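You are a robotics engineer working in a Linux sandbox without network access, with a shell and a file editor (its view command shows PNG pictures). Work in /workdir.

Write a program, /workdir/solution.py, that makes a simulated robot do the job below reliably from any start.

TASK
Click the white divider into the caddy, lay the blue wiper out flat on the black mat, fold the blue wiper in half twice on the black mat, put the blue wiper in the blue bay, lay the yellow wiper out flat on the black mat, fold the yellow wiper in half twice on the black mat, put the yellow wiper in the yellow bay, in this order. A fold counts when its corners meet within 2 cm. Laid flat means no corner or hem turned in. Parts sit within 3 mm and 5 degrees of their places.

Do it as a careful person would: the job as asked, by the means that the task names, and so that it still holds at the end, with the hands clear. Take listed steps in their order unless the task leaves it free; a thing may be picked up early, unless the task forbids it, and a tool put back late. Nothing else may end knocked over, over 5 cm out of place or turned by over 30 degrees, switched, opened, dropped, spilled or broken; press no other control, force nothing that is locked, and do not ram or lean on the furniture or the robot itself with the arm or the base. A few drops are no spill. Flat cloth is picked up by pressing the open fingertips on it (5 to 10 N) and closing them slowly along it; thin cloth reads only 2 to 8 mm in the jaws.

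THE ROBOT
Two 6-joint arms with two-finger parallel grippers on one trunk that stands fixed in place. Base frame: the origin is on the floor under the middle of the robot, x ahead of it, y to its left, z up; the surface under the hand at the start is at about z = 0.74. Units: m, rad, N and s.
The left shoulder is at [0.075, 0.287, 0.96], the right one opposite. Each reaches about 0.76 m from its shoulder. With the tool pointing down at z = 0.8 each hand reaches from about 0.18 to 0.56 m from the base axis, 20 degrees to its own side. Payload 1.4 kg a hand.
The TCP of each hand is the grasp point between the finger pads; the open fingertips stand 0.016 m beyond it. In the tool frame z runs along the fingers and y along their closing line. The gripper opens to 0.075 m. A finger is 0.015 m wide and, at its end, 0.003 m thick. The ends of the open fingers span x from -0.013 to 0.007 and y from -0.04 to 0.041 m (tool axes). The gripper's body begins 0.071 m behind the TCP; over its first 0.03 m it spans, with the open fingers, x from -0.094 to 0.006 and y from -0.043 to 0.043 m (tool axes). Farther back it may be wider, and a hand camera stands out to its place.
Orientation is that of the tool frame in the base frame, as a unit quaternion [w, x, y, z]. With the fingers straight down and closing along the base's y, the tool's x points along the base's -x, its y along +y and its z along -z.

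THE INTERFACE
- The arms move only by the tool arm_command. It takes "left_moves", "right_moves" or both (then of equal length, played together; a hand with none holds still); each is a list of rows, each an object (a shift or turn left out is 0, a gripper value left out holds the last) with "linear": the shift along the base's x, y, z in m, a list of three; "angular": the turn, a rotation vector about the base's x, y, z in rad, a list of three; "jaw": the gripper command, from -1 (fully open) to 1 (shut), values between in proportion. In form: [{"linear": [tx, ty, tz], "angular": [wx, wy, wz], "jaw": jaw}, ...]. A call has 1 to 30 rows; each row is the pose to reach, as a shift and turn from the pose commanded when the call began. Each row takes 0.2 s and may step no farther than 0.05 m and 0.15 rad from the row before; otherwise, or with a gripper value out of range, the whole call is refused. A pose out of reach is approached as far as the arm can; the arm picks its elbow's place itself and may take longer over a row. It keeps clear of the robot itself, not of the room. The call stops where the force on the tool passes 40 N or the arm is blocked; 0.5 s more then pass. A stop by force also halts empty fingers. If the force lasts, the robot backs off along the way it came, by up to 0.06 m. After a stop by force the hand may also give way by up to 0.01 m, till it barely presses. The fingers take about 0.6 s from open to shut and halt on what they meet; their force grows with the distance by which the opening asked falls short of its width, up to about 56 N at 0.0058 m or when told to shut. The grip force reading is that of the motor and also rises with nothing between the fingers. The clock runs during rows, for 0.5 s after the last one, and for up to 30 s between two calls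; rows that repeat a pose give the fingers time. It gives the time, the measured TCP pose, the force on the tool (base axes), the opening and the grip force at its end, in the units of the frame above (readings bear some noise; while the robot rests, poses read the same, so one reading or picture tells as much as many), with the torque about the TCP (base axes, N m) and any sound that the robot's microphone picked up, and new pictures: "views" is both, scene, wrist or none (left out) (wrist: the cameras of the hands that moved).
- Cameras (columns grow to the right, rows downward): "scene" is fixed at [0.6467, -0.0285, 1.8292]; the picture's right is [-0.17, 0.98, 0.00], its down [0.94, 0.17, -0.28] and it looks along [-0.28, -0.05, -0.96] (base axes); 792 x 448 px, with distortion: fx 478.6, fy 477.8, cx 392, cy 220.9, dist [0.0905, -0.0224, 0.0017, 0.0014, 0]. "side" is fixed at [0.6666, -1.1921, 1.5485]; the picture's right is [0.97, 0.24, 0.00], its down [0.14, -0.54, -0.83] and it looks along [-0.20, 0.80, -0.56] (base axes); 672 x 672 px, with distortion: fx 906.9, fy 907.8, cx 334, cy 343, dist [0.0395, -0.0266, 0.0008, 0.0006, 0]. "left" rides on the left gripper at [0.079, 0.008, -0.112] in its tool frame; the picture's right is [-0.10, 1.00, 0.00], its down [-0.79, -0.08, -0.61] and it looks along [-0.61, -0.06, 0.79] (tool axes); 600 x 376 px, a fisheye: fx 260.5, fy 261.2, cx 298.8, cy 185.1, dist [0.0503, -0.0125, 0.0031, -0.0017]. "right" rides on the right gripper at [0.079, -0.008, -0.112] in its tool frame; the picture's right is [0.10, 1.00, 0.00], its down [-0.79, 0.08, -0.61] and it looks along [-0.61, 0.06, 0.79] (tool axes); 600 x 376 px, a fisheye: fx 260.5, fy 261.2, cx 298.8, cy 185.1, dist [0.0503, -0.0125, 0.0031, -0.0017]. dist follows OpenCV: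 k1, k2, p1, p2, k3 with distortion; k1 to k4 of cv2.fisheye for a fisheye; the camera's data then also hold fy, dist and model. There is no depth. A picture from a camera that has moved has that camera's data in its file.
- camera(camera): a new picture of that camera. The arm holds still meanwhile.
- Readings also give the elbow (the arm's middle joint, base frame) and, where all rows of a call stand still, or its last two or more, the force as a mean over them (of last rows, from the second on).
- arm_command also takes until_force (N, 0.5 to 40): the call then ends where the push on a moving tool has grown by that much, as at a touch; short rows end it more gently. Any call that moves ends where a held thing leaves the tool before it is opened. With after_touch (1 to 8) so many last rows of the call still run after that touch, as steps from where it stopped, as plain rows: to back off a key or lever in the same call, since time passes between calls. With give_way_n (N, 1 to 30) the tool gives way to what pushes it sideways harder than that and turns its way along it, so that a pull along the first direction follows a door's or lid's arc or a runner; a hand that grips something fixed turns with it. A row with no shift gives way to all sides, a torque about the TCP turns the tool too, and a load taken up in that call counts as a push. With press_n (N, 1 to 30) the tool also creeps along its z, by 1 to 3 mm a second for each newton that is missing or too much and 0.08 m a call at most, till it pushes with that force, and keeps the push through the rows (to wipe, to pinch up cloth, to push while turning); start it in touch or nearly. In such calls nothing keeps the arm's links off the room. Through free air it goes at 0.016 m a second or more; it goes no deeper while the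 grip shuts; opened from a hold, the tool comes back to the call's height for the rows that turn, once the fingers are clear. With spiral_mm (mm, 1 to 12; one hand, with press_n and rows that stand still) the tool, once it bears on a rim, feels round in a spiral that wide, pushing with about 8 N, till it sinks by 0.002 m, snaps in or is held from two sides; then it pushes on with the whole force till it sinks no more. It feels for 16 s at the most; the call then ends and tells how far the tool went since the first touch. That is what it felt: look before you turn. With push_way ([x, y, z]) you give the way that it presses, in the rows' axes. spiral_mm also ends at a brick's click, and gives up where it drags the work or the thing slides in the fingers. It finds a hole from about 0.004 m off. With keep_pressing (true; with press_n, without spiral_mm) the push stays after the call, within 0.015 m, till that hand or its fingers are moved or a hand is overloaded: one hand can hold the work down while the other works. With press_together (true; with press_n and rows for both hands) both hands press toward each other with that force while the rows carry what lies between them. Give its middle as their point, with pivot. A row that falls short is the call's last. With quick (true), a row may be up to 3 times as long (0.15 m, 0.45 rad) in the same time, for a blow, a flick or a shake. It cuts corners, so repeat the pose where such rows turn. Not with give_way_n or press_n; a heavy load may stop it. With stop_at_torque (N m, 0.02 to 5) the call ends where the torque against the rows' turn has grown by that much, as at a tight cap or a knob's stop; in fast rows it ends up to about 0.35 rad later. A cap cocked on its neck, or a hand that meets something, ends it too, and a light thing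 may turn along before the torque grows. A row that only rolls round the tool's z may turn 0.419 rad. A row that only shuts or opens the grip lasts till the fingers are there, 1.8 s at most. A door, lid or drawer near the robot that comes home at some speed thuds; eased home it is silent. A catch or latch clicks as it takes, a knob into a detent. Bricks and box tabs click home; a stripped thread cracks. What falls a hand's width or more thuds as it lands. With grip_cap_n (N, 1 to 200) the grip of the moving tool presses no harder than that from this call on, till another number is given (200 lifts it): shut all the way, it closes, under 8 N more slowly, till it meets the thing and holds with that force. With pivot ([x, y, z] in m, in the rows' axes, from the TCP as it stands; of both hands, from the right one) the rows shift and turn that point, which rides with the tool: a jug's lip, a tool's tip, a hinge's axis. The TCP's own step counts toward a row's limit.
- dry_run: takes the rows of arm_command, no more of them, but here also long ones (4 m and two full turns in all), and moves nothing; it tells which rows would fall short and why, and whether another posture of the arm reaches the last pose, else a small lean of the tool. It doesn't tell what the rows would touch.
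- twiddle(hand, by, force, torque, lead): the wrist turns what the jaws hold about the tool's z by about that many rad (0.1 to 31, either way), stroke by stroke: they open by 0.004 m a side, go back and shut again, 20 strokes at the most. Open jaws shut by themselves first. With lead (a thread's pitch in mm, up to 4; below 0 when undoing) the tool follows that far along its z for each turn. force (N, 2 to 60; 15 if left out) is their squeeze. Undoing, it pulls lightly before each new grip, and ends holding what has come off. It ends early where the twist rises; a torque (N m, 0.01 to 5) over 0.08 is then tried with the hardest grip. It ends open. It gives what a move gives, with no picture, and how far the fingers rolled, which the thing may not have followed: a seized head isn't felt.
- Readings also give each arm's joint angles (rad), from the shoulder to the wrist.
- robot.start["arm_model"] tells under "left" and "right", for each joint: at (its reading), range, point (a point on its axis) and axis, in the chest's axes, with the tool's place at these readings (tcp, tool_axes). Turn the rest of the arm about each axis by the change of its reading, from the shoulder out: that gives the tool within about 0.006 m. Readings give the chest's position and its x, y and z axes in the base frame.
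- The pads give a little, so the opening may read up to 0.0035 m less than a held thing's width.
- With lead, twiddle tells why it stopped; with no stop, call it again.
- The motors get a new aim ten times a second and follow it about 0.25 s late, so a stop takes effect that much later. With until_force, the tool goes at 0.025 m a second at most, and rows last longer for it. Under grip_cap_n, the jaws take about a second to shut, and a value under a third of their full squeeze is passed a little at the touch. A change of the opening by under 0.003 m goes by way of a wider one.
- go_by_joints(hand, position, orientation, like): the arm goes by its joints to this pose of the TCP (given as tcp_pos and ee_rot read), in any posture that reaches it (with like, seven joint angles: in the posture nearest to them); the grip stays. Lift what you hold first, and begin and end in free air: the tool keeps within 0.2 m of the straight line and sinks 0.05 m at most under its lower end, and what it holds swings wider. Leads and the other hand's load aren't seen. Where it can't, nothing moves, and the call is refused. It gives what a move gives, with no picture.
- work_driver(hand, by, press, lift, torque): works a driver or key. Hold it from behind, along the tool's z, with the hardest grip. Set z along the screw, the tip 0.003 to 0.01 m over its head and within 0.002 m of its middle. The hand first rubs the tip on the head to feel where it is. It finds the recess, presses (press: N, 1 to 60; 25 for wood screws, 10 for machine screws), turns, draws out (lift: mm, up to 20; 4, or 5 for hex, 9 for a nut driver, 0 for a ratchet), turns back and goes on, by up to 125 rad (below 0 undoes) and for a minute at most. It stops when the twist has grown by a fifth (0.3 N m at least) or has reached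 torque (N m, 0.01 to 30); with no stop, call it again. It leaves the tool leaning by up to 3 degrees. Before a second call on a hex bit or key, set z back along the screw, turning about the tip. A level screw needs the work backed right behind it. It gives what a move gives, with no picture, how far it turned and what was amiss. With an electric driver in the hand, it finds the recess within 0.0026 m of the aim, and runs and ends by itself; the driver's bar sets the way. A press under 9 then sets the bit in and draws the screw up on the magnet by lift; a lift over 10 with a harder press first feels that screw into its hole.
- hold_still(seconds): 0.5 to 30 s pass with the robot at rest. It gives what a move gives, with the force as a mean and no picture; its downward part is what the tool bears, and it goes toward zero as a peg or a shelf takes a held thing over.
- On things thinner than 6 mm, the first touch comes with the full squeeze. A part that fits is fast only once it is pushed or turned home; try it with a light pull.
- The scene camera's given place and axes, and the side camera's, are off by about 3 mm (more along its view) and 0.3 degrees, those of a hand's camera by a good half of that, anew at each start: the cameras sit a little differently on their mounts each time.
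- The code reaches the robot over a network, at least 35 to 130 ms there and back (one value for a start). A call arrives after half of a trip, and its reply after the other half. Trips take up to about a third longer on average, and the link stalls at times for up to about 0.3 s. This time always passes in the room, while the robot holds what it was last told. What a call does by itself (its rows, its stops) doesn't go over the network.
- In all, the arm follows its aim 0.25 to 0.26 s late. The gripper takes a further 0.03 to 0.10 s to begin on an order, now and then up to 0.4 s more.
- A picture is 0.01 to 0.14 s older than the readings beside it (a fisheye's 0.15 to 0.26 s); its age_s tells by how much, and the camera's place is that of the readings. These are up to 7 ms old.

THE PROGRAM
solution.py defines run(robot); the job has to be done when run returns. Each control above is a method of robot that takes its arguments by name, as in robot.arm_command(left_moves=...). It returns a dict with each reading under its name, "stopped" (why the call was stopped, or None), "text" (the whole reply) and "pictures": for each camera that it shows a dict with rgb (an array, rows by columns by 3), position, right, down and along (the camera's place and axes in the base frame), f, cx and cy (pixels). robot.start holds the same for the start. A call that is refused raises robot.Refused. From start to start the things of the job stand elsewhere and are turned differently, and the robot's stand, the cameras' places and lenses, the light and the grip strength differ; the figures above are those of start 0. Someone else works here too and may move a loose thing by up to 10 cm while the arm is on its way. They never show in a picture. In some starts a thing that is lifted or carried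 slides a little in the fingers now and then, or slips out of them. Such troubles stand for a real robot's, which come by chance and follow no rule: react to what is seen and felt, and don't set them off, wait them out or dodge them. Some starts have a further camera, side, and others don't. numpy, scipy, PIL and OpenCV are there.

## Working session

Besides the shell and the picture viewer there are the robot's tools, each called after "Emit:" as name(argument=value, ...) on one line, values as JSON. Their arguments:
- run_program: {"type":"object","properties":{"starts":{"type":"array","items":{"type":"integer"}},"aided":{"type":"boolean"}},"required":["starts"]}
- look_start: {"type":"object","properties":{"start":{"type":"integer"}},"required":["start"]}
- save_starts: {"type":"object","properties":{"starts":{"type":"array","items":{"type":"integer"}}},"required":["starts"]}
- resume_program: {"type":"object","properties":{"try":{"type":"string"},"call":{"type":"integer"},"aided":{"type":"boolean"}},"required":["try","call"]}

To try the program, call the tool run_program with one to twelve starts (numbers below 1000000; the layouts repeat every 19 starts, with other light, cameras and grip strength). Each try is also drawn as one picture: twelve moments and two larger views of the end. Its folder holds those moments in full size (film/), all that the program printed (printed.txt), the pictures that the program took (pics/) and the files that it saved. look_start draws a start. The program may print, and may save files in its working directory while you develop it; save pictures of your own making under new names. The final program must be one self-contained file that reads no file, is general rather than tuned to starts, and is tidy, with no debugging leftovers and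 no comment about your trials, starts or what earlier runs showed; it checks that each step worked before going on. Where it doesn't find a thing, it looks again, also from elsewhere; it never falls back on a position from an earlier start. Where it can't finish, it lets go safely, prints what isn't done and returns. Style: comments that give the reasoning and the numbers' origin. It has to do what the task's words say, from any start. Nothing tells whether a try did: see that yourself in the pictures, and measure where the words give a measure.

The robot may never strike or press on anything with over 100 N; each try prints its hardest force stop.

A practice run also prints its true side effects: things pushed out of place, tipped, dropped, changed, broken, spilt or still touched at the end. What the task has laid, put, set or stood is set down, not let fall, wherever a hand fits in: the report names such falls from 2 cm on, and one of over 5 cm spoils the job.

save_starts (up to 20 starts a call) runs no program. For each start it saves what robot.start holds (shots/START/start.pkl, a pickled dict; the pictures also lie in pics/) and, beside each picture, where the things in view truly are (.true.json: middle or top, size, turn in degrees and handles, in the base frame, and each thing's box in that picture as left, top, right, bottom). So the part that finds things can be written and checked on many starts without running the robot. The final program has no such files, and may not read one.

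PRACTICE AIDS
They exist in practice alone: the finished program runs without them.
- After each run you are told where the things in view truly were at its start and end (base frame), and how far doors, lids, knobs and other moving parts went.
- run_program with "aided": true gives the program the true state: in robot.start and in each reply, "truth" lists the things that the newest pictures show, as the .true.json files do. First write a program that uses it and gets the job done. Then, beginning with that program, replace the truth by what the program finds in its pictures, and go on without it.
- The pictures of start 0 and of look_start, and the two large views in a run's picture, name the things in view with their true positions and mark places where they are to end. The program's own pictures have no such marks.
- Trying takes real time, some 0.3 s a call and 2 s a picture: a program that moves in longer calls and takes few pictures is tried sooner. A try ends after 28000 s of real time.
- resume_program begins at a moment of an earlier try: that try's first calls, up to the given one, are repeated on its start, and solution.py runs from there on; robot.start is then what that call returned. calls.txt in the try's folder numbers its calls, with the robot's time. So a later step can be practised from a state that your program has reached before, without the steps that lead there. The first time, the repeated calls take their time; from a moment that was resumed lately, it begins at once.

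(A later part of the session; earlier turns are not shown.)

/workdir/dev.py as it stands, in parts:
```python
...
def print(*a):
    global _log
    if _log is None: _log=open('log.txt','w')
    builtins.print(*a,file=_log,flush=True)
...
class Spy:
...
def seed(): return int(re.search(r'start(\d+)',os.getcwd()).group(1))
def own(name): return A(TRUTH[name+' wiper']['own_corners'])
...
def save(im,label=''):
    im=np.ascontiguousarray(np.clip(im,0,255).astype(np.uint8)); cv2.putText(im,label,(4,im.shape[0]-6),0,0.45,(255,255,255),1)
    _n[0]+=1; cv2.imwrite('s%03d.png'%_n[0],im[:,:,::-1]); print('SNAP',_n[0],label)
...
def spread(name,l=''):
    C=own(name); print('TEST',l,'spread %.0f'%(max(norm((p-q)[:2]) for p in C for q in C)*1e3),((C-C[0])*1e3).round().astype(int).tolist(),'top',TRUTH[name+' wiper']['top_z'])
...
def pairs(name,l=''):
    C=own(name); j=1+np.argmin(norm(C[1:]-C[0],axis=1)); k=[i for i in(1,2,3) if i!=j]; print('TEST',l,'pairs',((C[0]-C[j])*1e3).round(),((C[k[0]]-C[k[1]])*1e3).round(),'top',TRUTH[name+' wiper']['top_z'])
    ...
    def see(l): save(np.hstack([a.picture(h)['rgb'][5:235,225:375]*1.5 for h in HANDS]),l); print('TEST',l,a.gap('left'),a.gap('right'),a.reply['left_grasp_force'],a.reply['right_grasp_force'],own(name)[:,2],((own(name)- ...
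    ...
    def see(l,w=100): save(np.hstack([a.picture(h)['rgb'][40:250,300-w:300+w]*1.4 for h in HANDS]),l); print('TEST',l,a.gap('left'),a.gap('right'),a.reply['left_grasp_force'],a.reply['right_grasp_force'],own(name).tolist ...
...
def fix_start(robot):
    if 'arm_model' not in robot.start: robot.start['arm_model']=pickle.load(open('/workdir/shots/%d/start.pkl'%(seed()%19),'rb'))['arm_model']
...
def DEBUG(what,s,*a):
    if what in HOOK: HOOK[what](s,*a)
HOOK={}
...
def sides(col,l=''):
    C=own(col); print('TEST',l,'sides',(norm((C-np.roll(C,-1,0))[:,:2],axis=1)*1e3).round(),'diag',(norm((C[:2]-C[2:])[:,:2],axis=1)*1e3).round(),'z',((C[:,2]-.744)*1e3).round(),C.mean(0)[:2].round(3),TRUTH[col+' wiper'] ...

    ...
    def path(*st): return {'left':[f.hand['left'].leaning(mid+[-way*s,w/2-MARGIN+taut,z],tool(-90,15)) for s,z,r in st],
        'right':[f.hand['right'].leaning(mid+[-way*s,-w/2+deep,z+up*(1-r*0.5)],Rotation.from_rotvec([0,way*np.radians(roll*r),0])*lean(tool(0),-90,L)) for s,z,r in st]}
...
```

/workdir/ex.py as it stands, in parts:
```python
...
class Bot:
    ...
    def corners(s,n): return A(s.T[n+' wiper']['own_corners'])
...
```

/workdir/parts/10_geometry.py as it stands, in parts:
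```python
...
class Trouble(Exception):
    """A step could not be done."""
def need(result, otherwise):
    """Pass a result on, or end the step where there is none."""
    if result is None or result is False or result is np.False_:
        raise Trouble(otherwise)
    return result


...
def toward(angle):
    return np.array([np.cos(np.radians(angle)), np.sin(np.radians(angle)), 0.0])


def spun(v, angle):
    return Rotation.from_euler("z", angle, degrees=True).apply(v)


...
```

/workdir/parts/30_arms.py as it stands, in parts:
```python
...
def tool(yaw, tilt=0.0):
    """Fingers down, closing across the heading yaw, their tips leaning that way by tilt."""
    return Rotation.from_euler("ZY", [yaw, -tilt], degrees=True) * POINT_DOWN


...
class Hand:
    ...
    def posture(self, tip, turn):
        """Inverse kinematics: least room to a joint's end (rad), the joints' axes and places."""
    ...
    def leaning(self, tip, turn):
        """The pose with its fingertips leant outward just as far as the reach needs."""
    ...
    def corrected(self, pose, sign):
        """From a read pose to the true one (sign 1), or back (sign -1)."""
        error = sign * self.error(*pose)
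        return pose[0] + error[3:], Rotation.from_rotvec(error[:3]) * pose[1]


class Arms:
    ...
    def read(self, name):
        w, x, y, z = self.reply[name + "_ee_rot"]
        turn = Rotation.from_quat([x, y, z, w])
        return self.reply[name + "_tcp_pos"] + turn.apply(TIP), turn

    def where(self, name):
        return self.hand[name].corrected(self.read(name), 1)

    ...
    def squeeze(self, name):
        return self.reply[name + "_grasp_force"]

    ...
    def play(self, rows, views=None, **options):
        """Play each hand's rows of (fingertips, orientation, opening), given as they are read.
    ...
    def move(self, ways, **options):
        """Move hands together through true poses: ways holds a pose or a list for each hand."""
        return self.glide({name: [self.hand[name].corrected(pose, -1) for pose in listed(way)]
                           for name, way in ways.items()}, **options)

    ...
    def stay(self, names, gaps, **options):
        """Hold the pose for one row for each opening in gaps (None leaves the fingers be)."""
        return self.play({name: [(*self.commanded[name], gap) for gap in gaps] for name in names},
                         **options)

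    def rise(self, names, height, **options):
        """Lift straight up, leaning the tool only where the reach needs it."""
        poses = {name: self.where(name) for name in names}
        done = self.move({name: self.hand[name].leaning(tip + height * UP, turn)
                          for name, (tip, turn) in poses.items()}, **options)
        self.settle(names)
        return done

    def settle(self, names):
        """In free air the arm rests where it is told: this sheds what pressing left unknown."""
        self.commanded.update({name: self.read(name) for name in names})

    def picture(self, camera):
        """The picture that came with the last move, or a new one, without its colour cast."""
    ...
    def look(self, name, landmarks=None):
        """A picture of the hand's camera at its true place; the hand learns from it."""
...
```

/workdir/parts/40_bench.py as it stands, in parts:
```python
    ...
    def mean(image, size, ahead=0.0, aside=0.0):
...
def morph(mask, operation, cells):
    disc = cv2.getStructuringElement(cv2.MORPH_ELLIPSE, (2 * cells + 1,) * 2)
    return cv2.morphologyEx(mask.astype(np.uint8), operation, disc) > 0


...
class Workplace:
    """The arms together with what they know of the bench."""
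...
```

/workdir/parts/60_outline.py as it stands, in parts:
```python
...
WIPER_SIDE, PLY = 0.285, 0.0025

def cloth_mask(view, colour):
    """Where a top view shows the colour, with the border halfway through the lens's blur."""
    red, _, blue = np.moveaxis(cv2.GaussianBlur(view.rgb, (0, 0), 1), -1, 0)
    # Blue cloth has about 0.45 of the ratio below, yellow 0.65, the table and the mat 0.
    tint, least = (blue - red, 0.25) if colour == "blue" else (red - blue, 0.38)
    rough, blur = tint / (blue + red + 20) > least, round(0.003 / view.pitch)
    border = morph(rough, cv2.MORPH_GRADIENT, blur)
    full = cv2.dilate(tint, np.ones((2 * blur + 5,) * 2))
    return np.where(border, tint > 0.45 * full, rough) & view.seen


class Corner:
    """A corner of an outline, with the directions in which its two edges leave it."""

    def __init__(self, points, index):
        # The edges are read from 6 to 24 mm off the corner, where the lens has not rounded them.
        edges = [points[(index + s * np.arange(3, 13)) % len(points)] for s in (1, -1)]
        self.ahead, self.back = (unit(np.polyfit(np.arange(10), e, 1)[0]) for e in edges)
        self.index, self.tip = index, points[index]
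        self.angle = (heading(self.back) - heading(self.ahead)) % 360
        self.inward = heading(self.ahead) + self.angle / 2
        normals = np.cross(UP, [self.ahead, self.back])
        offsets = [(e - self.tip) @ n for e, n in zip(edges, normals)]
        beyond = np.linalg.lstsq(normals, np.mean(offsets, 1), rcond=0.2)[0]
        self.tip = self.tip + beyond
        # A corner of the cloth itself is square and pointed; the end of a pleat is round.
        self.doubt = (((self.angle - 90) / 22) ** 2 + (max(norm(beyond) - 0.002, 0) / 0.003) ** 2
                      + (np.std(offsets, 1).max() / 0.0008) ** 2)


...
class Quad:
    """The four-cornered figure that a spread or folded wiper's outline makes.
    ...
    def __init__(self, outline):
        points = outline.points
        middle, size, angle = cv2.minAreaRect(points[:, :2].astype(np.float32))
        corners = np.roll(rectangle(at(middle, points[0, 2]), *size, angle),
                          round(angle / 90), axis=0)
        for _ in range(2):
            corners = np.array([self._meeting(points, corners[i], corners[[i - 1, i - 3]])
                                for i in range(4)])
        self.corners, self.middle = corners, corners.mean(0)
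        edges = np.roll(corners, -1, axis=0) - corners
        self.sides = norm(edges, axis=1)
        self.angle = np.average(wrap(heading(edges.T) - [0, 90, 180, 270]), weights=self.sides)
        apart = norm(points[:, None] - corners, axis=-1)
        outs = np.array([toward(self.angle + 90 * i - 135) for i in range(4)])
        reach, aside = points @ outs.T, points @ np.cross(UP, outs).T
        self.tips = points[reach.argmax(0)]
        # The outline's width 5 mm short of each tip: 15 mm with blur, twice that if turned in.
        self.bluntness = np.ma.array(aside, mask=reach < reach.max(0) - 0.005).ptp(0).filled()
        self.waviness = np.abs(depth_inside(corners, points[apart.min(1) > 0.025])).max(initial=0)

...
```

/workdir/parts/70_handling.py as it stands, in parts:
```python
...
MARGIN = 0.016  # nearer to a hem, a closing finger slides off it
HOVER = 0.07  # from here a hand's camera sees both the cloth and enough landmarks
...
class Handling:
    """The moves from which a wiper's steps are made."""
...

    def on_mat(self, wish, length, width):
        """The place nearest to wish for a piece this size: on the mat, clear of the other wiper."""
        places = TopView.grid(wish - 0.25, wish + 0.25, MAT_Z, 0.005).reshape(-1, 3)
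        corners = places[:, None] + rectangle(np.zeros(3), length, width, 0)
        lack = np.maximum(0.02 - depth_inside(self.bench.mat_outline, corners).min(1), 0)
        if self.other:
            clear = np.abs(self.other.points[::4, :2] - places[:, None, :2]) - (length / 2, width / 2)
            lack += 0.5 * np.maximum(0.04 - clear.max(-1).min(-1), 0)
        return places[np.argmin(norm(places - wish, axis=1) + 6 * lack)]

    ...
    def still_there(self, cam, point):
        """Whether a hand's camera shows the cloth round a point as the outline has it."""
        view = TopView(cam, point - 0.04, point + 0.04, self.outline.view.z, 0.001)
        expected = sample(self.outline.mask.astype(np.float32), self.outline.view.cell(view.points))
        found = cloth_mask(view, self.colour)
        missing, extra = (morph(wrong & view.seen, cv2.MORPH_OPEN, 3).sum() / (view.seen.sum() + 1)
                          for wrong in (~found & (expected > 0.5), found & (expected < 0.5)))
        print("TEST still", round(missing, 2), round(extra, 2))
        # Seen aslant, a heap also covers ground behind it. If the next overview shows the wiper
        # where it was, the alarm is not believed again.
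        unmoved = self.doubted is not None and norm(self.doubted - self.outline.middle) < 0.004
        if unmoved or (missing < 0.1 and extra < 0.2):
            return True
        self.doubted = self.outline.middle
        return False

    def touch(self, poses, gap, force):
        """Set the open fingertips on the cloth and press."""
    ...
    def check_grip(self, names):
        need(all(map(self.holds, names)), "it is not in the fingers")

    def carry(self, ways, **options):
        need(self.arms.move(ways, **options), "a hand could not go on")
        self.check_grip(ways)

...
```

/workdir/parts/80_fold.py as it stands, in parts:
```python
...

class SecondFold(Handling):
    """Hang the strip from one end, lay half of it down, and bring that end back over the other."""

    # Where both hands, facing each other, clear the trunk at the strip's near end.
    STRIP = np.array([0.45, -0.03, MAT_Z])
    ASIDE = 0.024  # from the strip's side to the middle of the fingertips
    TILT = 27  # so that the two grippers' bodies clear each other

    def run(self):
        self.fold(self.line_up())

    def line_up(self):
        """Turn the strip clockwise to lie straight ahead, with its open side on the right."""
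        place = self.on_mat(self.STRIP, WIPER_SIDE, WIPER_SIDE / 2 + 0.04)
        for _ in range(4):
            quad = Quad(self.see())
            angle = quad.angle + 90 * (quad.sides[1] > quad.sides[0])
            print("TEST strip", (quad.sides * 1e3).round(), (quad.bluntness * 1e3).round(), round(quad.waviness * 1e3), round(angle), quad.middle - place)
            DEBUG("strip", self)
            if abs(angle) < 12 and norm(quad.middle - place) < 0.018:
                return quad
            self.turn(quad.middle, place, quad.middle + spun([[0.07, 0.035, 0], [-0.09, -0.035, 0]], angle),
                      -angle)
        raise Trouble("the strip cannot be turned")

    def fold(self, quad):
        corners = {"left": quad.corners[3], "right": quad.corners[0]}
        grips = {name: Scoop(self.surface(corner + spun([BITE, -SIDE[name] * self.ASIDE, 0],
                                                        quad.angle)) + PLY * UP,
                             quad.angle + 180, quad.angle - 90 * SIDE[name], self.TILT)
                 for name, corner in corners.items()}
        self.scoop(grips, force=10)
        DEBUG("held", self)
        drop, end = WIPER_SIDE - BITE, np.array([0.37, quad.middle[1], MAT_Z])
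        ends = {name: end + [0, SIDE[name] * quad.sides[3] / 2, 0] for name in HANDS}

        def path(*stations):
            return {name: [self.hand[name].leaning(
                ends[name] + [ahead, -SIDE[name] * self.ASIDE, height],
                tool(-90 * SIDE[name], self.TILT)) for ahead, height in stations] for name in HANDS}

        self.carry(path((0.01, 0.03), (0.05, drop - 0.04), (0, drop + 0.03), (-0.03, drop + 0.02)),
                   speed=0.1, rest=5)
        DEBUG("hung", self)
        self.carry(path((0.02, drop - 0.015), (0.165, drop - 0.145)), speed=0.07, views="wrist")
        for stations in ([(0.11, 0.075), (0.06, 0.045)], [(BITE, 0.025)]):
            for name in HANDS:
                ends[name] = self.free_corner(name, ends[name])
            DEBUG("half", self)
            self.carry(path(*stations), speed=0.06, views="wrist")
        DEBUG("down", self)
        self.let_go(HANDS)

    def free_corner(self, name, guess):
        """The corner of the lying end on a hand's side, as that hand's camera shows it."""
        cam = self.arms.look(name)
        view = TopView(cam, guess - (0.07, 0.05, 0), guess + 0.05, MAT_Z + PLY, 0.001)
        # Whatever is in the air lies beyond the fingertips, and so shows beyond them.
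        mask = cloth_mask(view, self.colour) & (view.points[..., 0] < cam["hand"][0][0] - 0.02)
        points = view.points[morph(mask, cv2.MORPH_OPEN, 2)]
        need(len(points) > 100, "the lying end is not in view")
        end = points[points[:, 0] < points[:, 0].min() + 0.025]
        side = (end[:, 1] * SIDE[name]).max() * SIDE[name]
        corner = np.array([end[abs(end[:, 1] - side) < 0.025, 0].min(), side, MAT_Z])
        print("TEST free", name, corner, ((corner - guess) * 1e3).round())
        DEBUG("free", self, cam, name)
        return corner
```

```bash
cd /workdir && python3 - <<'E'
p='parts/60_outline.py'; s=open(p).read()
a=s.index("def cloth_mask"); b=s.index("class Corner")
s=s[:a]+'''def hue(view, colour):
    """How much of the colour each point has: in grey levels, and as 1 for cloth, 0 for the mat."""
    red, _, blue = np.moveaxis(cv2.GaussianBlur(view.rgb, (0, 0), 1), -1, 0)
    tint, usual = (blue - red, 0.44) if colour == "blue" else (red - blue, 0.66)
    return tint, tint / (blue + red + 20) / usual


def cloth_mask(view, colour):
    """Where a top view shows the colour, with the border halfway through the lens's blur."""
    tint, share = hue(view, colour)
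    rough, blur = share > 0.57, round(0.003 / view.pitch)
    border = morph(rough, cv2.MORPH_GRADIENT, blur)
    full = cv2.dilate(tint, np.ones((2 * blur + 5,) * 2))
    return np.where(border, tint > 0.45 * full, rough) & view.seen


'''+s[b:]
s=s.replace("        self.tips = points[reach.argmax(0)]\n","")
open(p,'w').write(s)
p='parts/70_handling.py'; s=open(p).read()
s=s.replace("""        found = cloth_mask(view, self.colour)
""","""        _, found = hue(view, self.colour)  # in the hand's shadow it falls to a third
""").replace("(~found & (expected > 0.5), found & (expected < 0.5))","((found < 0.2) & (expected > 0.5),\n                                        (found > 0.6) & (expected < 0.5))")
s=s.replace("def on_mat(self, wish, length, width):","def on_mat(self, wish, length, width):")
open(p,'w').write(s)
p='parts/80_fold.py'; s=open(p).read()
a=s.index("class SecondFold")
s=s[:a]+'''class SecondFold(Handling):
    """Take the strip's far end flat between the pads, and turn it over like a page.

    A pinch from above gets the upper ply alone. So each hand first pushes up a ruck near the end,
    then comes from the side and slips one finger into it, under both plies.
    """

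    STRIP = np.array([0.44, -0.03, MAT_Z])  # here both hands reach both ends from their sides
    WIDE, NARROW = 0.072, 0.04  # between these openings the ruck rises 26 mm
    FLAP = 0.012 + WIDE / 2  # from the ruck's crown to the strip's end
    DEEP = 0.022  # how far the pads reach in from the strip's side
    TILT = 55  # the gripper's body then clears the mat by 2 cm

    def run(self):
        quad = self.line_up()
        self.turn_over(quad, self.take(quad))

    def line_up(self):
        """Turn the strip clockwise to lie straight ahead, with its open side on the right."""
        wish = np.maximum(self.STRIP, self.bench.mat - [1, 0.04, 1])  # room beside the caddy
        place = self.on_mat(wish, WIPER_SIDE - 0.02, WIPER_SIDE / 2)
        for _ in range(4):
            quad = Quad(self.see())
            angle = quad.angle + 90 * (quad.sides[1] > quad.sides[0])
            print("TEST strip", (quad.sides * 1e3).round(), (quad.bluntness * 1e3).round(), round(quad.waviness * 1e3), round(angle), quad.middle - place)
            DEBUG("strip", self)
            if abs(angle) < 8 and np.all(abs(quad.middle - place) < (0.009, 0.02, 1)):
                return quad
            self.turn(quad.middle, place, quad.middle + spun([[0.07, 0.04, 0], [-0.09, -0.04, 0]], angle),
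                      -angle)
        raise Trouble("the strip cannot be turned")

    def sideways(self, name, angle, roll, tilt=TILT):
        """Fingers pointing across the strip, one above the other, then rolled toward the robot."""
        return (tool(angle - 90 * SIDE[name], tilt)
                * Rotation.from_euler("z", SIDE[name] * (roll - 90), degrees=True))

    def take(self, quad):
        """Grip both sides near the far end; gives the points of the sides that are held."""
        arms, ends = self.arms, {"left": quad.corners[2], "right": quad.corners[1]}

        def spot(name, back, inward, height):
            return at(ends[name], MAT_Z) + spun([-back, -SIDE[name] * inward, height], quad.angle)

        self.touch({name: (spot(name, self.FLAP, MARGIN + 0.004, 1.5 * PLY),
                           tool(quad.angle - 90 * SIDE[name], LOW_TILT)) for name in HANDS},
                   self.WIDE, 5)
        # The nearer finger stands still, so that the half which stays is not disturbed.
        arms.play({name: [(tip - toward(quad.angle) * (self.WIDE - gap) / 2, turn, gap)
                          for gap in (*np.linspace(self.WIDE, self.NARROW, 5), self.NARROW)]
                   for name, (tip, turn) in arms.commanded.items()}, press_n=5)
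        arms.rise(HANDS, 0.045, speed=0.06)
        back = self.FLAP + (self.WIDE - self.NARROW) / 2

        def go(stations, **options):
            need(arms.move({name: [(spot(name, back, *station), self.sideways(name, quad.angle, 0))
                                   for station in stations] for name in HANDS}, **options),
                 "a hand could not get to the ruck")

        go([(-0.01, 0.07)], gap=0.04, views="wrist")
        arms.settle(HANDS)
        for name in HANDS:
            DEBUG("tunnel", self, arms.look(name), name)
        # Open by 40 mm, the lower fingertip is 11 mm behind and 19 mm below the pads' middle.
        go([(-0.002, 0.019), (self.DEEP + 0.009, 0.019)], speed=0.05, rest=1)
        DEBUG("in", self)
        go([(self.DEEP + 0.002, 0.02)], gap=0.015, rest=1)
        go([(self.DEEP, 0.02)], gap=0, rest=3)
        DEBUG("held", self)
        self.check_grip(HANDS)
        return {name: spot(name, self.FLAP, 0, 0) for name in HANDS}

    def turn_over(self, quad, held):
        arms, ends = self.arms, {"left": quad.corners[3], "right": quad.corners[0]}
        radius = WIPER_SIDE / 2 - self.FLAP

        def pose(name, swing):
            goal = at(ends[name], MAT_Z) + toward(quad.angle) * (self.FLAP - OVER)
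            sine, cosine = np.sin(np.radians(swing)), np.cos(np.radians(swing))
            tip = mix(held[name], goal, (1 - cosine) / 2) + spun(
                [0, -SIDE[name] * self.DEEP, ZEND + (radius - 0.022) * sine], quad.angle)
            for roll in range(min(swing, ROLL), -1, -5):
                turn = self.sideways(name, quad.angle, roll, self.TILT + 15 * sine)
                if self.hand[name].posture(*self.hand[name].corrected((tip, turn), -1))[0] > 0.08:
                    break
            return tip, turn

        self.carry({name: [pose(name, swing) for swing in (50, 70, 90)] for name in HANDS},
                   speed=0.06, views="wrist")
        for name in HANDS:
            DEBUG("upright", self, arms.look(name), name)
        self.carry({name: [pose(name, swing) for swing in (110, 130, 150, 165, 180)]
                    for name in HANDS}, speed=0.06, rest=2)
        DEBUG("down", self)
        arms.stay(HANDS, [0.008, 0.014, 0.014])
        arms.move({name: (tip + spun([0, SIDE[name] * 0.045, 0.012], quad.angle), turn)
                   for name in HANDS for tip, turn in [arms.where(name)]}, speed=0.04)
        arms.rise(HANDS, HOVER)


OVER, ZEND, ROLL = 0.0, 0.022, 140
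'''
open(p,'w').write(s)
p='dev.py'; s=open(p).read()
s+='''
def page_hooks(col,pics=('in','held','down')):
    def both(s,l,w=110,r=(40,280),cs=None):
        cs=cs or [s.arms.picture(h) for h in (HANDS if l in pics else HANDS[:1])]
        if l in pics: save(np.hstack([c['rgb'][r[0]:r[1],300-w:300+w]*1.3 for c in cs]),l)
    def held(s): both(s,'held'); pairs(col,'held %s'%[(round(s.arms.gap(h)*1e3,1),round(s.arms.squeeze(h))) for h in HANDS])
    HOOK.update({'in':lambda s:both(s,'in'),'held':held,'strip':lambda s:pairs(col,'strip'),'down':lambda s:(both(s,'down'),spread(col,'down'))})
'''
open(p,'w').write(s)
E
cat > solution.py <<'E'
import sys; sys.path.insert(0,'/workdir')
from dev import *
import dev
@guard
def run(robot):
    fix_start(robot); w=Workplace(robot); col='blue' if seed()<57 else 'yellow'; page_hooks(col)
    Handling.see=dev._see
    f=SecondFold(w,col); f.run(); dev.see(f); spread(col,'end')
E
for r in 081 082 083; do grep -E "overview/park" runs/$r*/log.txt | cut -c1-45 | tr '\n' ';'; echo; done; grep "TEST strip \[" runs/08[234]*/log.txt | cut -c6-100
```

```text
#8 overview/park/travel/glide t223(+0.8) | l ;#9 overview/park/travel/glide t228(+5.4) | l ;#10 overview/park/travel/glide t233(+4.6) | r;#26 overview/park/travel/glide t287(+6.4) | l;
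#13 overview/park/travel/glide t130(+6.4) | l;#19 overview/park/travel/glide t152(+6.4) | l;#34 overview/park/travel/glide t204(+6.4) | l;
#12 overview/park/travel/glide t118(+6.4) | l;#18 overview/park/travel/glide t140(+6.6) | l;
082_start63/log.txt:TEST strip [142. 286. 140. 288.] [15. 20. 15. 15.] 2 88 [-0.0176  0.0499  0
082_start63/log.txt:TEST strip [288. 143. 282. 141.] [19. 15. 15. 15.] 6 8 [0.005  0.0081 0.002
083_start42/log.txt:TEST strip [141. 289. 141. 291.] [18. 19. 17. 17.] 6 90 [-0.0499 -0.0525  0
083_start42/log.txt:TEST strip [292. 141. 289. 144.] [18. 17. 17. 17.] 5 6 [-0.0011 -0.0006  0.
084_start75/log.txt:TEST strip [137. 294. 142. 292.] [26. 15. 15. 15.] 7 89 [-0.0475 -0.0012  0
```

Emit:
resume_program(try="081_start2", call=76, aided=true)

```text
start 2: the program ran to its end; ended at 311 s after 26 calls; force stops 0; side effects: none; picture: runs/085_start2/film.png
truly, at the start (base frame, m): white divider middle [0.424, -0.333, 0.771], turned 2.0 degrees; blue wiper middle [0.321, 0.248, 0.762], its own corners [[0.276, 0.338, 0.741], [0.282, 0.236, 0.741], [0.331, 0.142, 0.741], [0.39, 0.315, 0.743]], 30% lying open; black mat top [0.47, -0.09, 0.743], turned -90.0 degrees; blue bay top [0.356, -0.46, 0.744], turned -90.0 degrees; yellow wiper middle [0.576, 0.195, 0.758], its own corners [[0.566, 0.26, 0.741], [0.625, 0.181, 0.741], [0.621, 0.081, 0.744], [0.458, 0.233, 0.741]], 33% lying open; yellow bay top [0.544, -0.46, 0.744], turned -90.0 degrees; wiper caddy middle [0.45, -0.46, 0.758], turned -90.0 degrees
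truly, at the end (base frame, m): white divider middle [0.424, -0.333, 0.771], turned 2.0 degrees; blue wiper middle [0.448, -0.036, 0.745], its own corners [[0.594, -0.102, 0.744], [0.306, -0.1, 0.744], [0.304, -0.101, 0.749], [0.588, -0.105, 0.745]], 50% lying open; black mat top [0.47, -0.09, 0.743], turned -90.0 degrees; blue bay top [0.356, -0.46, 0.744], turned -90.0 degrees; yellow wiper middle [0.576, 0.195, 0.758], its own corners [[0.566, 0.26, 0.741], [0.625, 0.181, 0.741], [0.621, 0.081, 0.744], [0.458, 0.233, 0.741]], 33% lying open; yellow bay top [0.544, -0.46, 0.744], turned -90.0 degrees; wiper caddy middle [0.45, -0.46, 0.758], turned -90.0 degrees
EXC
```

Emit:
resume_program(try="083_start42", call=44, aided=true)

```text
start 42: the program ran to its end; ended at 214 s after 34 calls; force stops 0; side effects: none; picture: runs/086_start42/film.png
truly, at the start (base frame, m): white divider middle [0.428, -0.382, 0.771], turned -3.0 degrees; blue wiper middle [0.319, 0.212, 0.76], its own corners [[0.259, 0.302, 0.741], [0.279, 0.21, 0.741], [0.308, 0.121, 0.741], [0.396, 0.278, 0.743]], 29% lying open; black mat top [0.47, -0.14, 0.743], turned -90.0 degrees; blue bay top [0.356, -0.51, 0.744], turned -90.0 degrees; yellow wiper middle [0.588, 0.162, 0.758], its own corners [[0.612, 0.222, 0.743], [0.636, 0.136, 0.741], [0.6, 0.046, 0.745], [0.488, 0.24, 0.741]], 32% lying open; yellow bay top [0.544, -0.51, 0.744], turned -90.0 degrees; wiper caddy middle [0.45, -0.51, 0.758], turned -90.0 degrees
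truly, at the end (base frame, m): white divider middle [0.366, -0.551, 0.755], turned 15.0 degrees; blue wiper middle [0.367, -0.049, 0.749], its own corners [[0.286, -0.11, 0.744], [0.329, -0.113, 0.744], [0.325, -0.114, 0.745], [0.297, -0.124, 0.748]], 27% lying open; black mat top [0.47, -0.14, 0.743], turned -90.0 degrees; blue bay top [0.344, -0.562, 0.744], turned -82.0 degrees; yellow wiper middle [0.587, 0.161, 0.758], its own corners [[0.612, 0.222, 0.743], [0.636, 0.136, 0.741], [0.6, 0.043, 0.745], [0.488, 0.241, 0.741]], 32% lying open; yellow bay top [0.53, -0.534, 0.744], turned -82.0 degrees; wiper caddy middle [0.437, -0.548, 0.758], turned -82.0 degrees; folded blue t-shirt middle [0.452, 0.751, 0.769], turned -89.0 degrees; folded blue t-shirt middle [0.46, 0.742, 0.749], turned -91.0 degrees
```

```bash
cd /workdir && ./lg '08[56]' 270 '>>|Trouble|Error|TEST (strip p|d|h|e)|line '
```

```text
17:29:07
== 085_start2 102 310.9 s
strip pairs [ 6.  4. -1.] [ 3.  2. -5.] top 0.753
strip pairs [ 6.  4. -1.] [ 3.  2. -4.] top 0.753
strip pairs [ 6.  3. -1.] [ 3.  2. -5.] top 0.754
strip pairs [ 6.  3. -1.] [ 3.  1. -4.] top 0.753
File "/workdir/dev.py", line 36, in g
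File "solution.py", line 8, in run
File "/workdir/parts/80_fold.py", line 42, in run
File "/workdir/parts/80_fold.py", line 58, in line_up
raise Trouble("the strip cannot be turned")
dev.Trouble: the strip cannot be turned
== 086_start42 78 213.7 s
strip pairs [11.  0. -2.] [4. 3. 1.] top 0.755
strip pairs [12. -1. -2.] [5. 1. 1.] top 0.755
held [(1.6, 58), (2.6, 58)] pairs [ 12.   0. -16.] [4. 0. 0.] top 0.777
down spread 40 [[0, 0, 0], [34, -21, -44], [29, -21, -44], [17, -8, 10]] top 0.8
>> right hand out of reach, approached as far as the arm can: row 3 (row 3: joint 6 at its end (1 is at the shoulder); short by 0.007 m and 0.0 rad)
>> right hand out of reach, approached as far as the arm can: row 6 (row 6: joint 4 at its end (1 is at the shoulder); short by 0.009 m and 0.157 rad)
>> right hand out of reach, approached as far as the arm can: row 2 (row 2: joint 6 at its end (1 is at the shoulder); short by 0.003 m and 0.105 rad)
>> right hand out of reach, approached as far as the arm can: row 1 (row 1: joint 6 at its end (1 is at the shoulder); short by 0.002 m and 0.087 rad)
end spread 43 [[0, 0, 0], [43, -3, 0], [39, -4, 1], [11, -14, 4]] top 0.772
```

View /workdir/tmp/a.png

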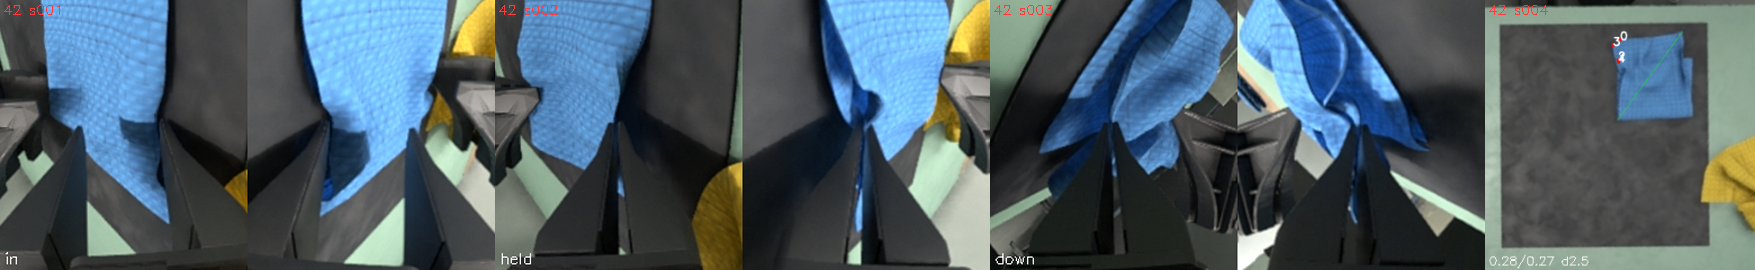

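```bash
cd /workdir && grep "TEST strip \[" runs/085*/log.txt | cut -c50-120; python3 - <<'E'
p='parts/80_fold.py'; s=open(p).read()
a=s.index("        self.touch({name: (spot(name, self.FLAP"); b=s.index("    def turn_over")
s=s[:a]+'''        half = WIPER_SIDE / 2
        self.touch({name: (spot(name, half, MARGIN + 0.002, 1.5 * PLY),
                           tool(quad.angle - 90 * SIDE[name], 28)) for name in HANDS},
                   self.WIDE, 5)
        arms.stay(HANDS, [*np.linspace(self.WIDE, self.NARROW, 4)[1:], self.NARROW], press_n=5)
        arms.rise(HANDS, 0.045, speed=0.06)

        def go(names, stations, **options):
            need(arms.move({name: [(spot(name, *station), self.sideways(name, quad.angle, 0))
                                   for station in stations] for name in names}, **options),
                 "a hand could not get to the ruck")

        go(HANDS, [(half, -0.01, 0.07)], gap=0.04, views="wrist")
        arms.settle(HANDS)
        for name in HANDS:
            DEBUG("tunnel", self, arms.look(name), name)
        # Open by 40 mm, the lower fingertip is 11 mm behind and 19 mm below the pads' middle.
        go(HANDS, [(half, -0.002, 0.019), (half, self.DEEP + 0.011, 0.019)], speed=0.05, rest=1)
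        DEBUG("in", self)
        for name in HANDS[::-1]:
            go([name], [(back, self.DEEP + 0.011, 0.019 + RISE) for back in (half, self.FLAP)], speed=0.1, rest=1)
            DEBUG("traced", self)
        go(HANDS, [(self.FLAP, self.DEEP + 0.004, 0.012 + RISE)], gap=0.015, rest=1)
        go(HANDS, [(self.FLAP, self.DEEP, 0.008 + RISE)], gap=0, rest=3)
        DEBUG("held", self)
        self.check_grip(HANDS)
        return {name: spot(name, self.FLAP, 0, 0) for name in HANDS}

'''+s[b:]
s=s.replace("""        arms.rise(HANDS, HOVER)


OVER, ZEND, ROLL = 0.0, 0.022, 140""","""        arms.move({name: (arms.where(name)[0] + [0.02, 0, HOVER], tool(-80 * SIDE[name], 30))
                   for name in HANDS})


OVER, ZEND, ROLL, RISE = 0.0, 0.022, 135, 0.008""")
s=s.replace("< (0.009, 0.02, 1)","< (0.015, 0.02, 1)")
open(p,'w').write(s)
p='dev.py'; s=open(p).read()
s=s.replace("HOOK.update({'in':lambda s:both(s,'in'),'held':held,'strip':lambda s:pairs(col,'strip'),","""C0=[0]
    def mv(l): print('TEST moved',l,((own(col)-C0[0])*1e3).round().astype(int).tolist())
    def strip(s): pairs(col,'strip'); C0[0]=own(col)
    HOOK.update({'in':lambda s:(both(s,'in'),mv('in')),'traced':lambda s:(both(s,'traced'),mv('traced')),'held':held,'strip':strip,""")
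open(p,'w').write(s)
E
```

```text
] 4 -1 [ 0.024  -0.0011  0.0025]
] 4 -1 [0.0114 0.0003 0.0025]
] 4 -1 [0.0103 0.0002 0.0025]
] 3 -1 [ 0.009  -0.0002  0.0025]
```

Emit:
resume_program(try="081_start2", call=76, aided=true)

```text
start 2: the program ran to its end; ended at 307 s after 34 calls; force stops 0; side effects: none; picture: runs/087_start2/film.png
truly, at the start (base frame, m): white divider middle [0.424, -0.333, 0.771], turned 2.0 degrees; blue wiper middle [0.321, 0.248, 0.762], its own corners [[0.276, 0.338, 0.741], [0.282, 0.236, 0.741], [0.331, 0.142, 0.741], [0.39, 0.315, 0.743]], 30% lying open; black mat top [0.47, -0.09, 0.743], turned -90.0 degrees; blue bay top [0.356, -0.46, 0.744], turned -90.0 degrees; yellow wiper middle [0.576, 0.195, 0.758], its own corners [[0.566, 0.26, 0.741], [0.625, 0.181, 0.741], [0.621, 0.081, 0.744], [0.458, 0.233, 0.741]], 33% lying open; yellow bay top [0.544, -0.46, 0.744], turned -90.0 degrees; wiper caddy middle [0.45, -0.46, 0.758], turned -90.0 degrees
truly, at the end (base frame, m): white divider middle [0.424, -0.333, 0.771], turned 2.0 degrees; blue wiper middle [0.411, -0.007, 0.753], its own corners [[0.523, 0.003, 0.744], [0.359, -0.054, 0.744], [0.356, -0.053, 0.745], [0.367, -0.103, 0.744]], 26% lying open; black mat top [0.47, -0.09, 0.743], turned -90.0 degrees; blue bay top [0.356, -0.46, 0.744], turned -90.0 degrees; yellow wiper middle [0.576, 0.195, 0.758], its own corners [[0.566, 0.26, 0.741], [0.625, 0.181, 0.741], [0.621, 0.081, 0.744], [0.458, 0.233, 0.741]], 33% lying open; yellow bay top [0.544, -0.46, 0.744], turned -90.0 degrees; wiper caddy middle [0.45, -0.46, 0.758], turned -90.0 degrees; folded blue t-shirt middle [0.452, 0.801, 0.769], turned -89.0 degrees
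```

Emit:
resume_program(try="083_start42", call=44, aided=true)

```text
start 42: the program ran to its end; ended at 213 s after 33 calls; force stops 0; side effects: none; picture: runs/088_start42/film.png
truly, at the start (base frame, m): white divider middle [0.428, -0.382, 0.771], turned -3.0 degrees; blue wiper middle [0.319, 0.212, 0.76], its own corners [[0.259, 0.302, 0.741], [0.279, 0.21, 0.741], [0.308, 0.121, 0.741], [0.396, 0.278, 0.743]], 29% lying open; black mat top [0.47, -0.14, 0.743], turned -90.0 degrees; blue bay top [0.356, -0.51, 0.744], turned -90.0 degrees; yellow wiper middle [0.588, 0.162, 0.758], its own corners [[0.612, 0.222, 0.743], [0.636, 0.136, 0.741], [0.6, 0.046, 0.745], [0.488, 0.24, 0.741]], 32% lying open; yellow bay top [0.544, -0.51, 0.744], turned -90.0 degrees; wiper caddy middle [0.45, -0.51, 0.758], turned -90.0 degrees
truly, at the end (base frame, m): white divider middle [0.428, -0.382, 0.771], turned -3.0 degrees; blue wiper middle [0.389, -0.031, 0.754], its own corners [[0.478, -0.019, 0.744], [0.35, -0.082, 0.746], [0.345, -0.079, 0.744], [0.351, -0.108, 0.755]], 23% lying open; black mat top [0.47, -0.14, 0.743], turned -90.0 degrees; blue bay top [0.356, -0.51, 0.744], turned -90.0 degrees; yellow wiper middle [0.588, 0.162, 0.758], its own corners [[0.612, 0.222, 0.743], [0.636, 0.136, 0.741], [0.6, 0.046, 0.745], [0.488, 0.24, 0.741]], 32% lying open; yellow bay top [0.544, -0.51, 0.744], turned -90.0 degrees; wiper caddy middle [0.45, -0.51, 0.758], turned -90.0 degrees; folded blue t-shirt middle [0.452, 0.751, 0.769], turned -89.0 degrees; folded blue t-shirt middle [0.46, 0.742, 0.749], turned -91.0 degrees
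```

```bash
cd /workdir && ./lg '08[78]' 270 '>>|Trouble|Error|TEST (strip p|d|h|e|m)|line '
```

```text
17:33:15
== 087_start2 110 306.8 s
strip pairs [ 6.  4. -1.] [ 3.  2. -5.] top 0.753
strip pairs [ 6.  3. -1.] [ 3.  2. -4.] top 0.755
moved in [[-15, -2, 0], [17, -3, 0], [17, -1, 1], [-16, -1, 0]]
moved traced [[14, 20, 0], [28, -13, 0], [28, -11, 3], [17, 24, 2]]
moved traced [[12, 9, 0], [41, 40, 0], [41, 42, 2], [-2, 10, 0]]
held [(2.1, 55), (1.6, 55)] pairs [17.  3. -1.] [ 2.  0. -6.] top 0.773
down spread 181 [[0, 0, 0], [-158, -62, 0], [-161, -61, 1], [-150, -102, 48]] top 0.792
end spread 189 [[0, 0, 0], [-164, -57, 0], [-167, -56, 1], [-156, -106, 0]] top 0.788
== 088_start42 77 213.3 s
strip pairs [11.  0. -2.] [4. 3. 1.] top 0.755
strip pairs [12. -1. -2.] [4. 1. 1.] top 0.755
moved in [[-14, -1, 0], [17, -3, 0], [16, -2, 1], [-13, 1, 0]]
moved traced [[0, 6, 0], [29, -12, 0], [28, -11, 0], [4, 12, 0]]
moved traced [[4, -21, 0], [39, 25, 0], [38, 28, 0], [3, -8, 9]]
held [(2.0, 58), (1.8, 58)] pairs [ 17. -19. -18.] [ 5. -3.  1.] top 0.771
down spread 156 [[0, 0, 0], [-135, -69, 2], [-141, -66, 2], [-124, -91, 23]] top 0.794
>> right hand out of reach, approached as far as the arm can: row 6 (row 6: joint 6 at its end (1 is at the shoulder); short by 0.007 m and 0.0 rad)
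end spread 155 [[0, 0, 0], [-128, -63, 2], [-133, -60, 0], [-127, -89, 11]] top 0.791
```

View /workdir/tmp/a.png

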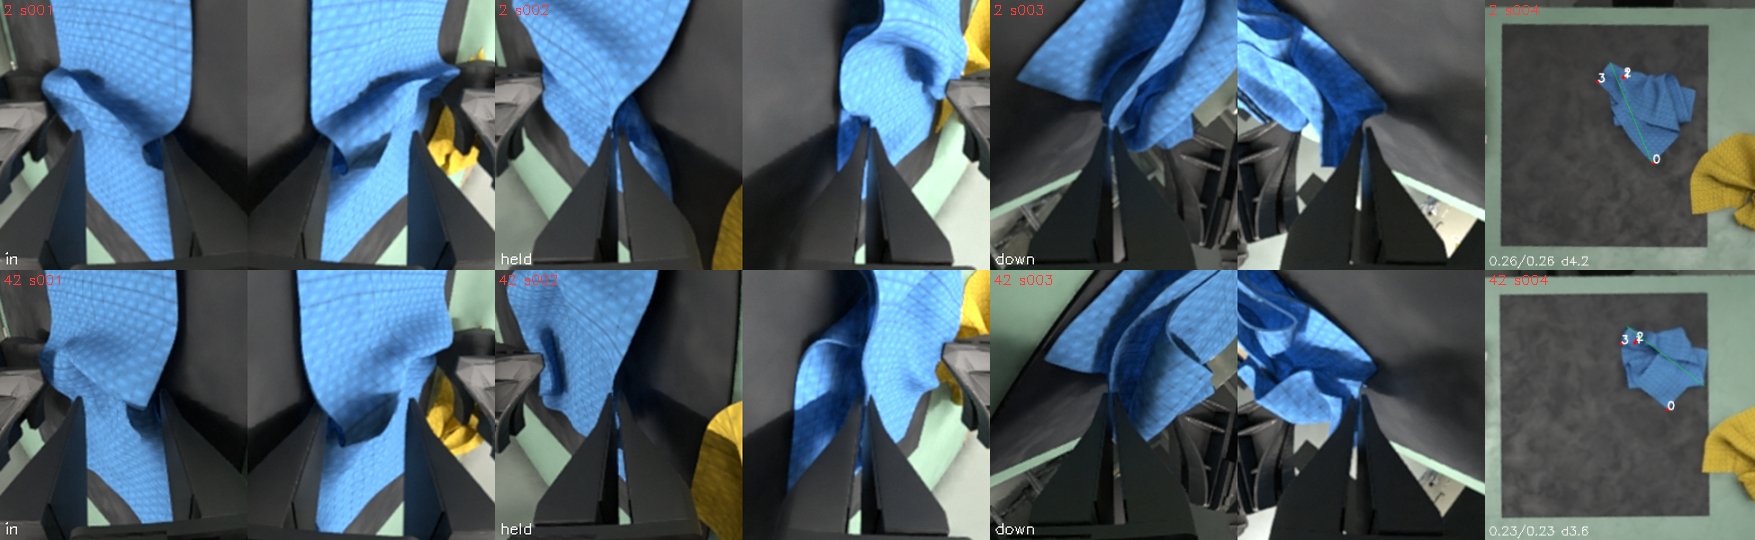

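```bash
cd /workdir && cp parts/80_fold.py tmp/80_fold_trace.py && python3 - <<'E'
p='parts/80_fold.py'; s=open(p).read()
a=s.index("    def take(self, quad)")
s=s[:a]+'''    def take(self, quad):
        arms = self.arms
        sides = {"left": quad.corners[2:].mean(0), "right": quad.corners[:2].mean(0)}

        def spot(name, inward, height):
            return at(sides[name], MAT_Z) + spun([P["bias"], -SIDE[name] * inward, height], quad.angle)

        self.touch({name: (spot(name, MARGIN + 0.002, 1.5 * PLY),
                           tool(quad.angle - 90 * SIDE[name], 28)) for name in HANDS},
                   self.WIDE, 5)
        arms.stay(HANDS, [*np.linspace(self.WIDE, self.NARROW, 4)[1:], self.NARROW], press_n=5)
        arms.rise(HANDS, 0.045, speed=0.06)

        def go(stations, **options):
            need(arms.move({name: [(spot(name, *station), self.sideways(name, quad.angle, 0))
                                   for station in stations] for name in HANDS}, **options),
                 "a hand could not get to the ruck")

        go([(-0.01, 0.07)], gap=0.04, views="wrist")
        arms.settle(HANDS)
        for name in HANDS:
            DEBUG("tunnel", self, arms.look(name), name)
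        # Open by 40 mm, the lower fingertip is 11 mm behind and 19 mm below the pads' middle.
        go([(-0.004, 0.017), (self.DEEP + 0.009, 0.017)], speed=0.05, rest=1)
        DEBUG("in", self)
        go([(self.DEEP + 0.009, 0.04)], gap=0.03, speed=0.05)
        go([(self.DEEP + 0.003, 0.035)], gap=0.012, rest=1)
        go([(self.DEEP, 0.032)], gap=P["hold"], rest=3)
        DEBUG("held", self)
        self.check_grip(HANDS)
        return sides

    def turn_over(self, quad, sides):
        arms = self.arms
        drop, half = WIPER_SIDE / 2 - 0.01, norm(sides["left"] - sides["right"]) / 2 - self.DEEP + P["taut"]
        crease = self.on_mat(at((0.4, quad.middle[1]), MAT_Z), WIPER_SIDE / 2, WIPER_SIDE / 2) - [0.055, 0, 0]

        def path(*stations):
            return {name: [self.hand[name].leaning(crease + [ahead, SIDE[name] * half, height],
                            self.sideways(name, 0, P["roll"] * np.interp(height, (0.02, 0.1), (1, 0)), np.interp(height, (0.02, 0.08), (self.TILT, P["tilt"]))))
                           for ahead, height in stations] for name in HANDS}

        self.carry(path((quad.middle[0] - crease[0], drop), (drop + 0.06, drop + 0.02)), speed=0.08, rest=4)
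        DEBUG("hung", self)
        self.carry(path((drop + 0.04, drop - 0.02), (drop - 0.03, drop - 0.045), (0.01, 0.024),
                        (0, 0.017)), speed=0.07)
        DEBUG("down", self)
        arms.stay(HANDS, [0.008, 0.012, 0.012])
        arms.move({name: (tip + [0, SIDE[name] * 0.04, 0.012], turn)
                   for name in HANDS for tip, turn in [arms.where(name)]}, speed=0.04)
        arms.move({name: (arms.where(name)[0] + [0.02, 0, HOVER], tool(-50 * SIDE[name], 25))
                   for name in HANDS})


P = dict(bias=0, hold=0, taut=-0.002, roll=0, tilt=80)
'''
s=s.replace("DEEP = 0.022","DEEP = 0.018")
open(p,'w').write(s)
p='dev.py'; s=open(p).read()
s=s.replace("'held':held,'strip':strip,","'held':held,'strip':strip,'hung':lambda s:(both(s,'hung',190,(20,300)),spread(col,'hung z%.3f'%own(col)[:,2].mean())),")
s=s.replace("(both(s,'in'),mv('in'))","both(s,'in')")
open(p,'w').write(s)
E
sed -i "s/page_hooks(col)/page_hooks(col,('held','hung'))/" solution.py;  for r in 087 088; do grep -E "overview/park" runs/$r*/log.txt | cut -c1-25 | tr '\n' ';'; echo; done
```

```text
#9 overview/park/travel/g;#34 overview/park/travel/;
#8 overview/park/travel/g;#33 overview/park/travel/;
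```

Emit:
resume_program(try="081_start2", call=76, aided=true)

```text
start 2: the program ran to its end; ended at 309 s after 31 calls; force stops 0; side effects: none; picture: runs/089_start2/film.png
truly, at the start (base frame, m): white divider middle [0.424, -0.333, 0.771], turned 2.0 degrees; blue wiper middle [0.321, 0.248, 0.762], its own corners [[0.276, 0.338, 0.741], [0.282, 0.236, 0.741], [0.331, 0.142, 0.741], [0.39, 0.315, 0.743]], 30% lying open; black mat top [0.47, -0.09, 0.743], turned -90.0 degrees; blue bay top [0.356, -0.46, 0.744], turned -90.0 degrees; yellow wiper middle [0.576, 0.195, 0.758], its own corners [[0.566, 0.26, 0.741], [0.625, 0.181, 0.741], [0.621, 0.081, 0.744], [0.458, 0.233, 0.741]], 33% lying open; yellow bay top [0.544, -0.46, 0.744], turned -90.0 degrees; wiper caddy middle [0.45, -0.46, 0.758], turned -90.0 degrees
truly, at the end (base frame, m): white divider middle [0.424, -0.333, 0.771], turned 2.0 degrees; blue wiper middle [0.398, -0.035, 0.748], its own corners [[0.482, -0.109, 0.744], [0.449, -0.098, 0.744], [0.441, -0.105, 0.744], [0.472, -0.111, 0.745]], 30% lying open; black mat top [0.47, -0.09, 0.743], turned -90.0 degrees; blue bay top [0.356, -0.46, 0.744], turned -90.0 degrees; yellow wiper middle [0.576, 0.195, 0.758], its own corners [[0.566, 0.26, 0.741], [0.625, 0.181, 0.741], [0.621, 0.081, 0.744], [0.458, 0.233, 0.741]], 33% lying open; yellow bay top [0.544, -0.46, 0.744], turned -90.0 degrees; wiper caddy middle [0.45, -0.46, 0.758], turned -90.0 degrees; folded blue t-shirt middle [0.452, 0.801, 0.769], turned -89.0 degrees
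```

Emit:
resume_program(try="083_start42", call=44, aided=true)

```text
start 42: the program ran to its end; ended at 210 s after 30 calls; force stops 0; side effects: none; picture: runs/090_start42/film.png
truly, at the start (base frame, m): white divider middle [0.428, -0.382, 0.771], turned -3.0 degrees; blue wiper middle [0.319, 0.212, 0.76], its own corners [[0.259, 0.302, 0.741], [0.279, 0.21, 0.741], [0.308, 0.121, 0.741], [0.396, 0.278, 0.743]], 29% lying open; black mat top [0.47, -0.14, 0.743], turned -90.0 degrees; blue bay top [0.356, -0.51, 0.744], turned -90.0 degrees; yellow wiper middle [0.588, 0.162, 0.758], its own corners [[0.612, 0.222, 0.743], [0.636, 0.136, 0.741], [0.6, 0.046, 0.745], [0.488, 0.24, 0.741]], 32% lying open; yellow bay top [0.544, -0.51, 0.744], turned -90.0 degrees; wiper caddy middle [0.45, -0.51, 0.758], turned -90.0 degrees
truly, at the end (base frame, m): white divider middle [0.428, -0.382, 0.771], turned -3.0 degrees; blue wiper middle [0.407, -0.046, 0.748], its own corners [[0.495, -0.11, 0.744], [0.463, -0.106, 0.744], [0.453, -0.112, 0.746], [0.483, -0.109, 0.746]], 28% lying open; black mat top [0.47, -0.14, 0.743], turned -90.0 degrees; blue bay top [0.356, -0.51, 0.744], turned -90.0 degrees; yellow wiper middle [0.588, 0.161, 0.758], its own corners [[0.612, 0.222, 0.743], [0.636, 0.136, 0.741], [0.6, 0.046, 0.745], [0.488, 0.24, 0.741]], 32% lying open; yellow bay top [0.544, -0.51, 0.744], turned -90.0 degrees; wiper caddy middle [0.45, -0.51, 0.758], turned -90.0 degrees; folded blue t-shirt middle [0.452, 0.751, 0.769], turned -89.0 degrees; folded blue t-shirt middle [0.46, 0.742, 0.749], turned -91.0 degrees
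```

Emit:
resume_program(try="082_start63", call=51, aided=true)

```text
start 63: the program ran to its end; ended at 222 s after 30 calls; force stops 0; side effects: none; picture: runs/091_start63/film.png
truly, at the start (base frame, m): white divider middle [0.374, -0.18, 0.771], turned 0.0 degrees; blue wiper middle [0.258, 0.406, 0.758], its own corners [[0.194, 0.498, 0.741], [0.236, 0.398, 0.741], [0.264, 0.302, 0.741], [0.332, 0.482, 0.743]], 32% lying open; black mat top [0.42, 0.06, 0.743], turned -90.0 degrees; blue bay top [0.306, -0.31, 0.744], turned -90.0 degrees; yellow wiper middle [0.522, 0.423, 0.757], its own corners [[0.493, 0.494, 0.741], [0.582, 0.436, 0.741], [0.597, 0.344, 0.741], [0.404, 0.427, 0.741]], 34% lying open; yellow bay top [0.494, -0.31, 0.744], turned -90.0 degrees; wiper caddy middle [0.4, -0.31, 0.758], turned -90.0 degrees
truly, at the end (base frame, m): white divider middle [0.374, -0.18, 0.771], turned 0.0 degrees; blue wiper middle [0.258, 0.406, 0.758], its own corners [[0.194, 0.498, 0.741], [0.236, 0.398, 0.741], [0.264, 0.302, 0.741], [0.333, 0.481, 0.743]], 32% lying open; black mat top [0.42, 0.06, 0.743], turned -90.0 degrees; blue bay top [0.306, -0.31, 0.744], turned -90.0 degrees; yellow wiper middle [0.395, 0.022, 0.748], its own corners [[0.479, -0.05, 0.75], [0.421, -0.056, 0.75], [0.444, -0.049, 0.744], [0.477, -0.046, 0.747]], 30% lying open; yellow bay top [0.494, -0.31, 0.744], turned -90.0 degrees; wiper caddy middle [0.4, -0.31, 0.758], turned -90.0 degrees
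```

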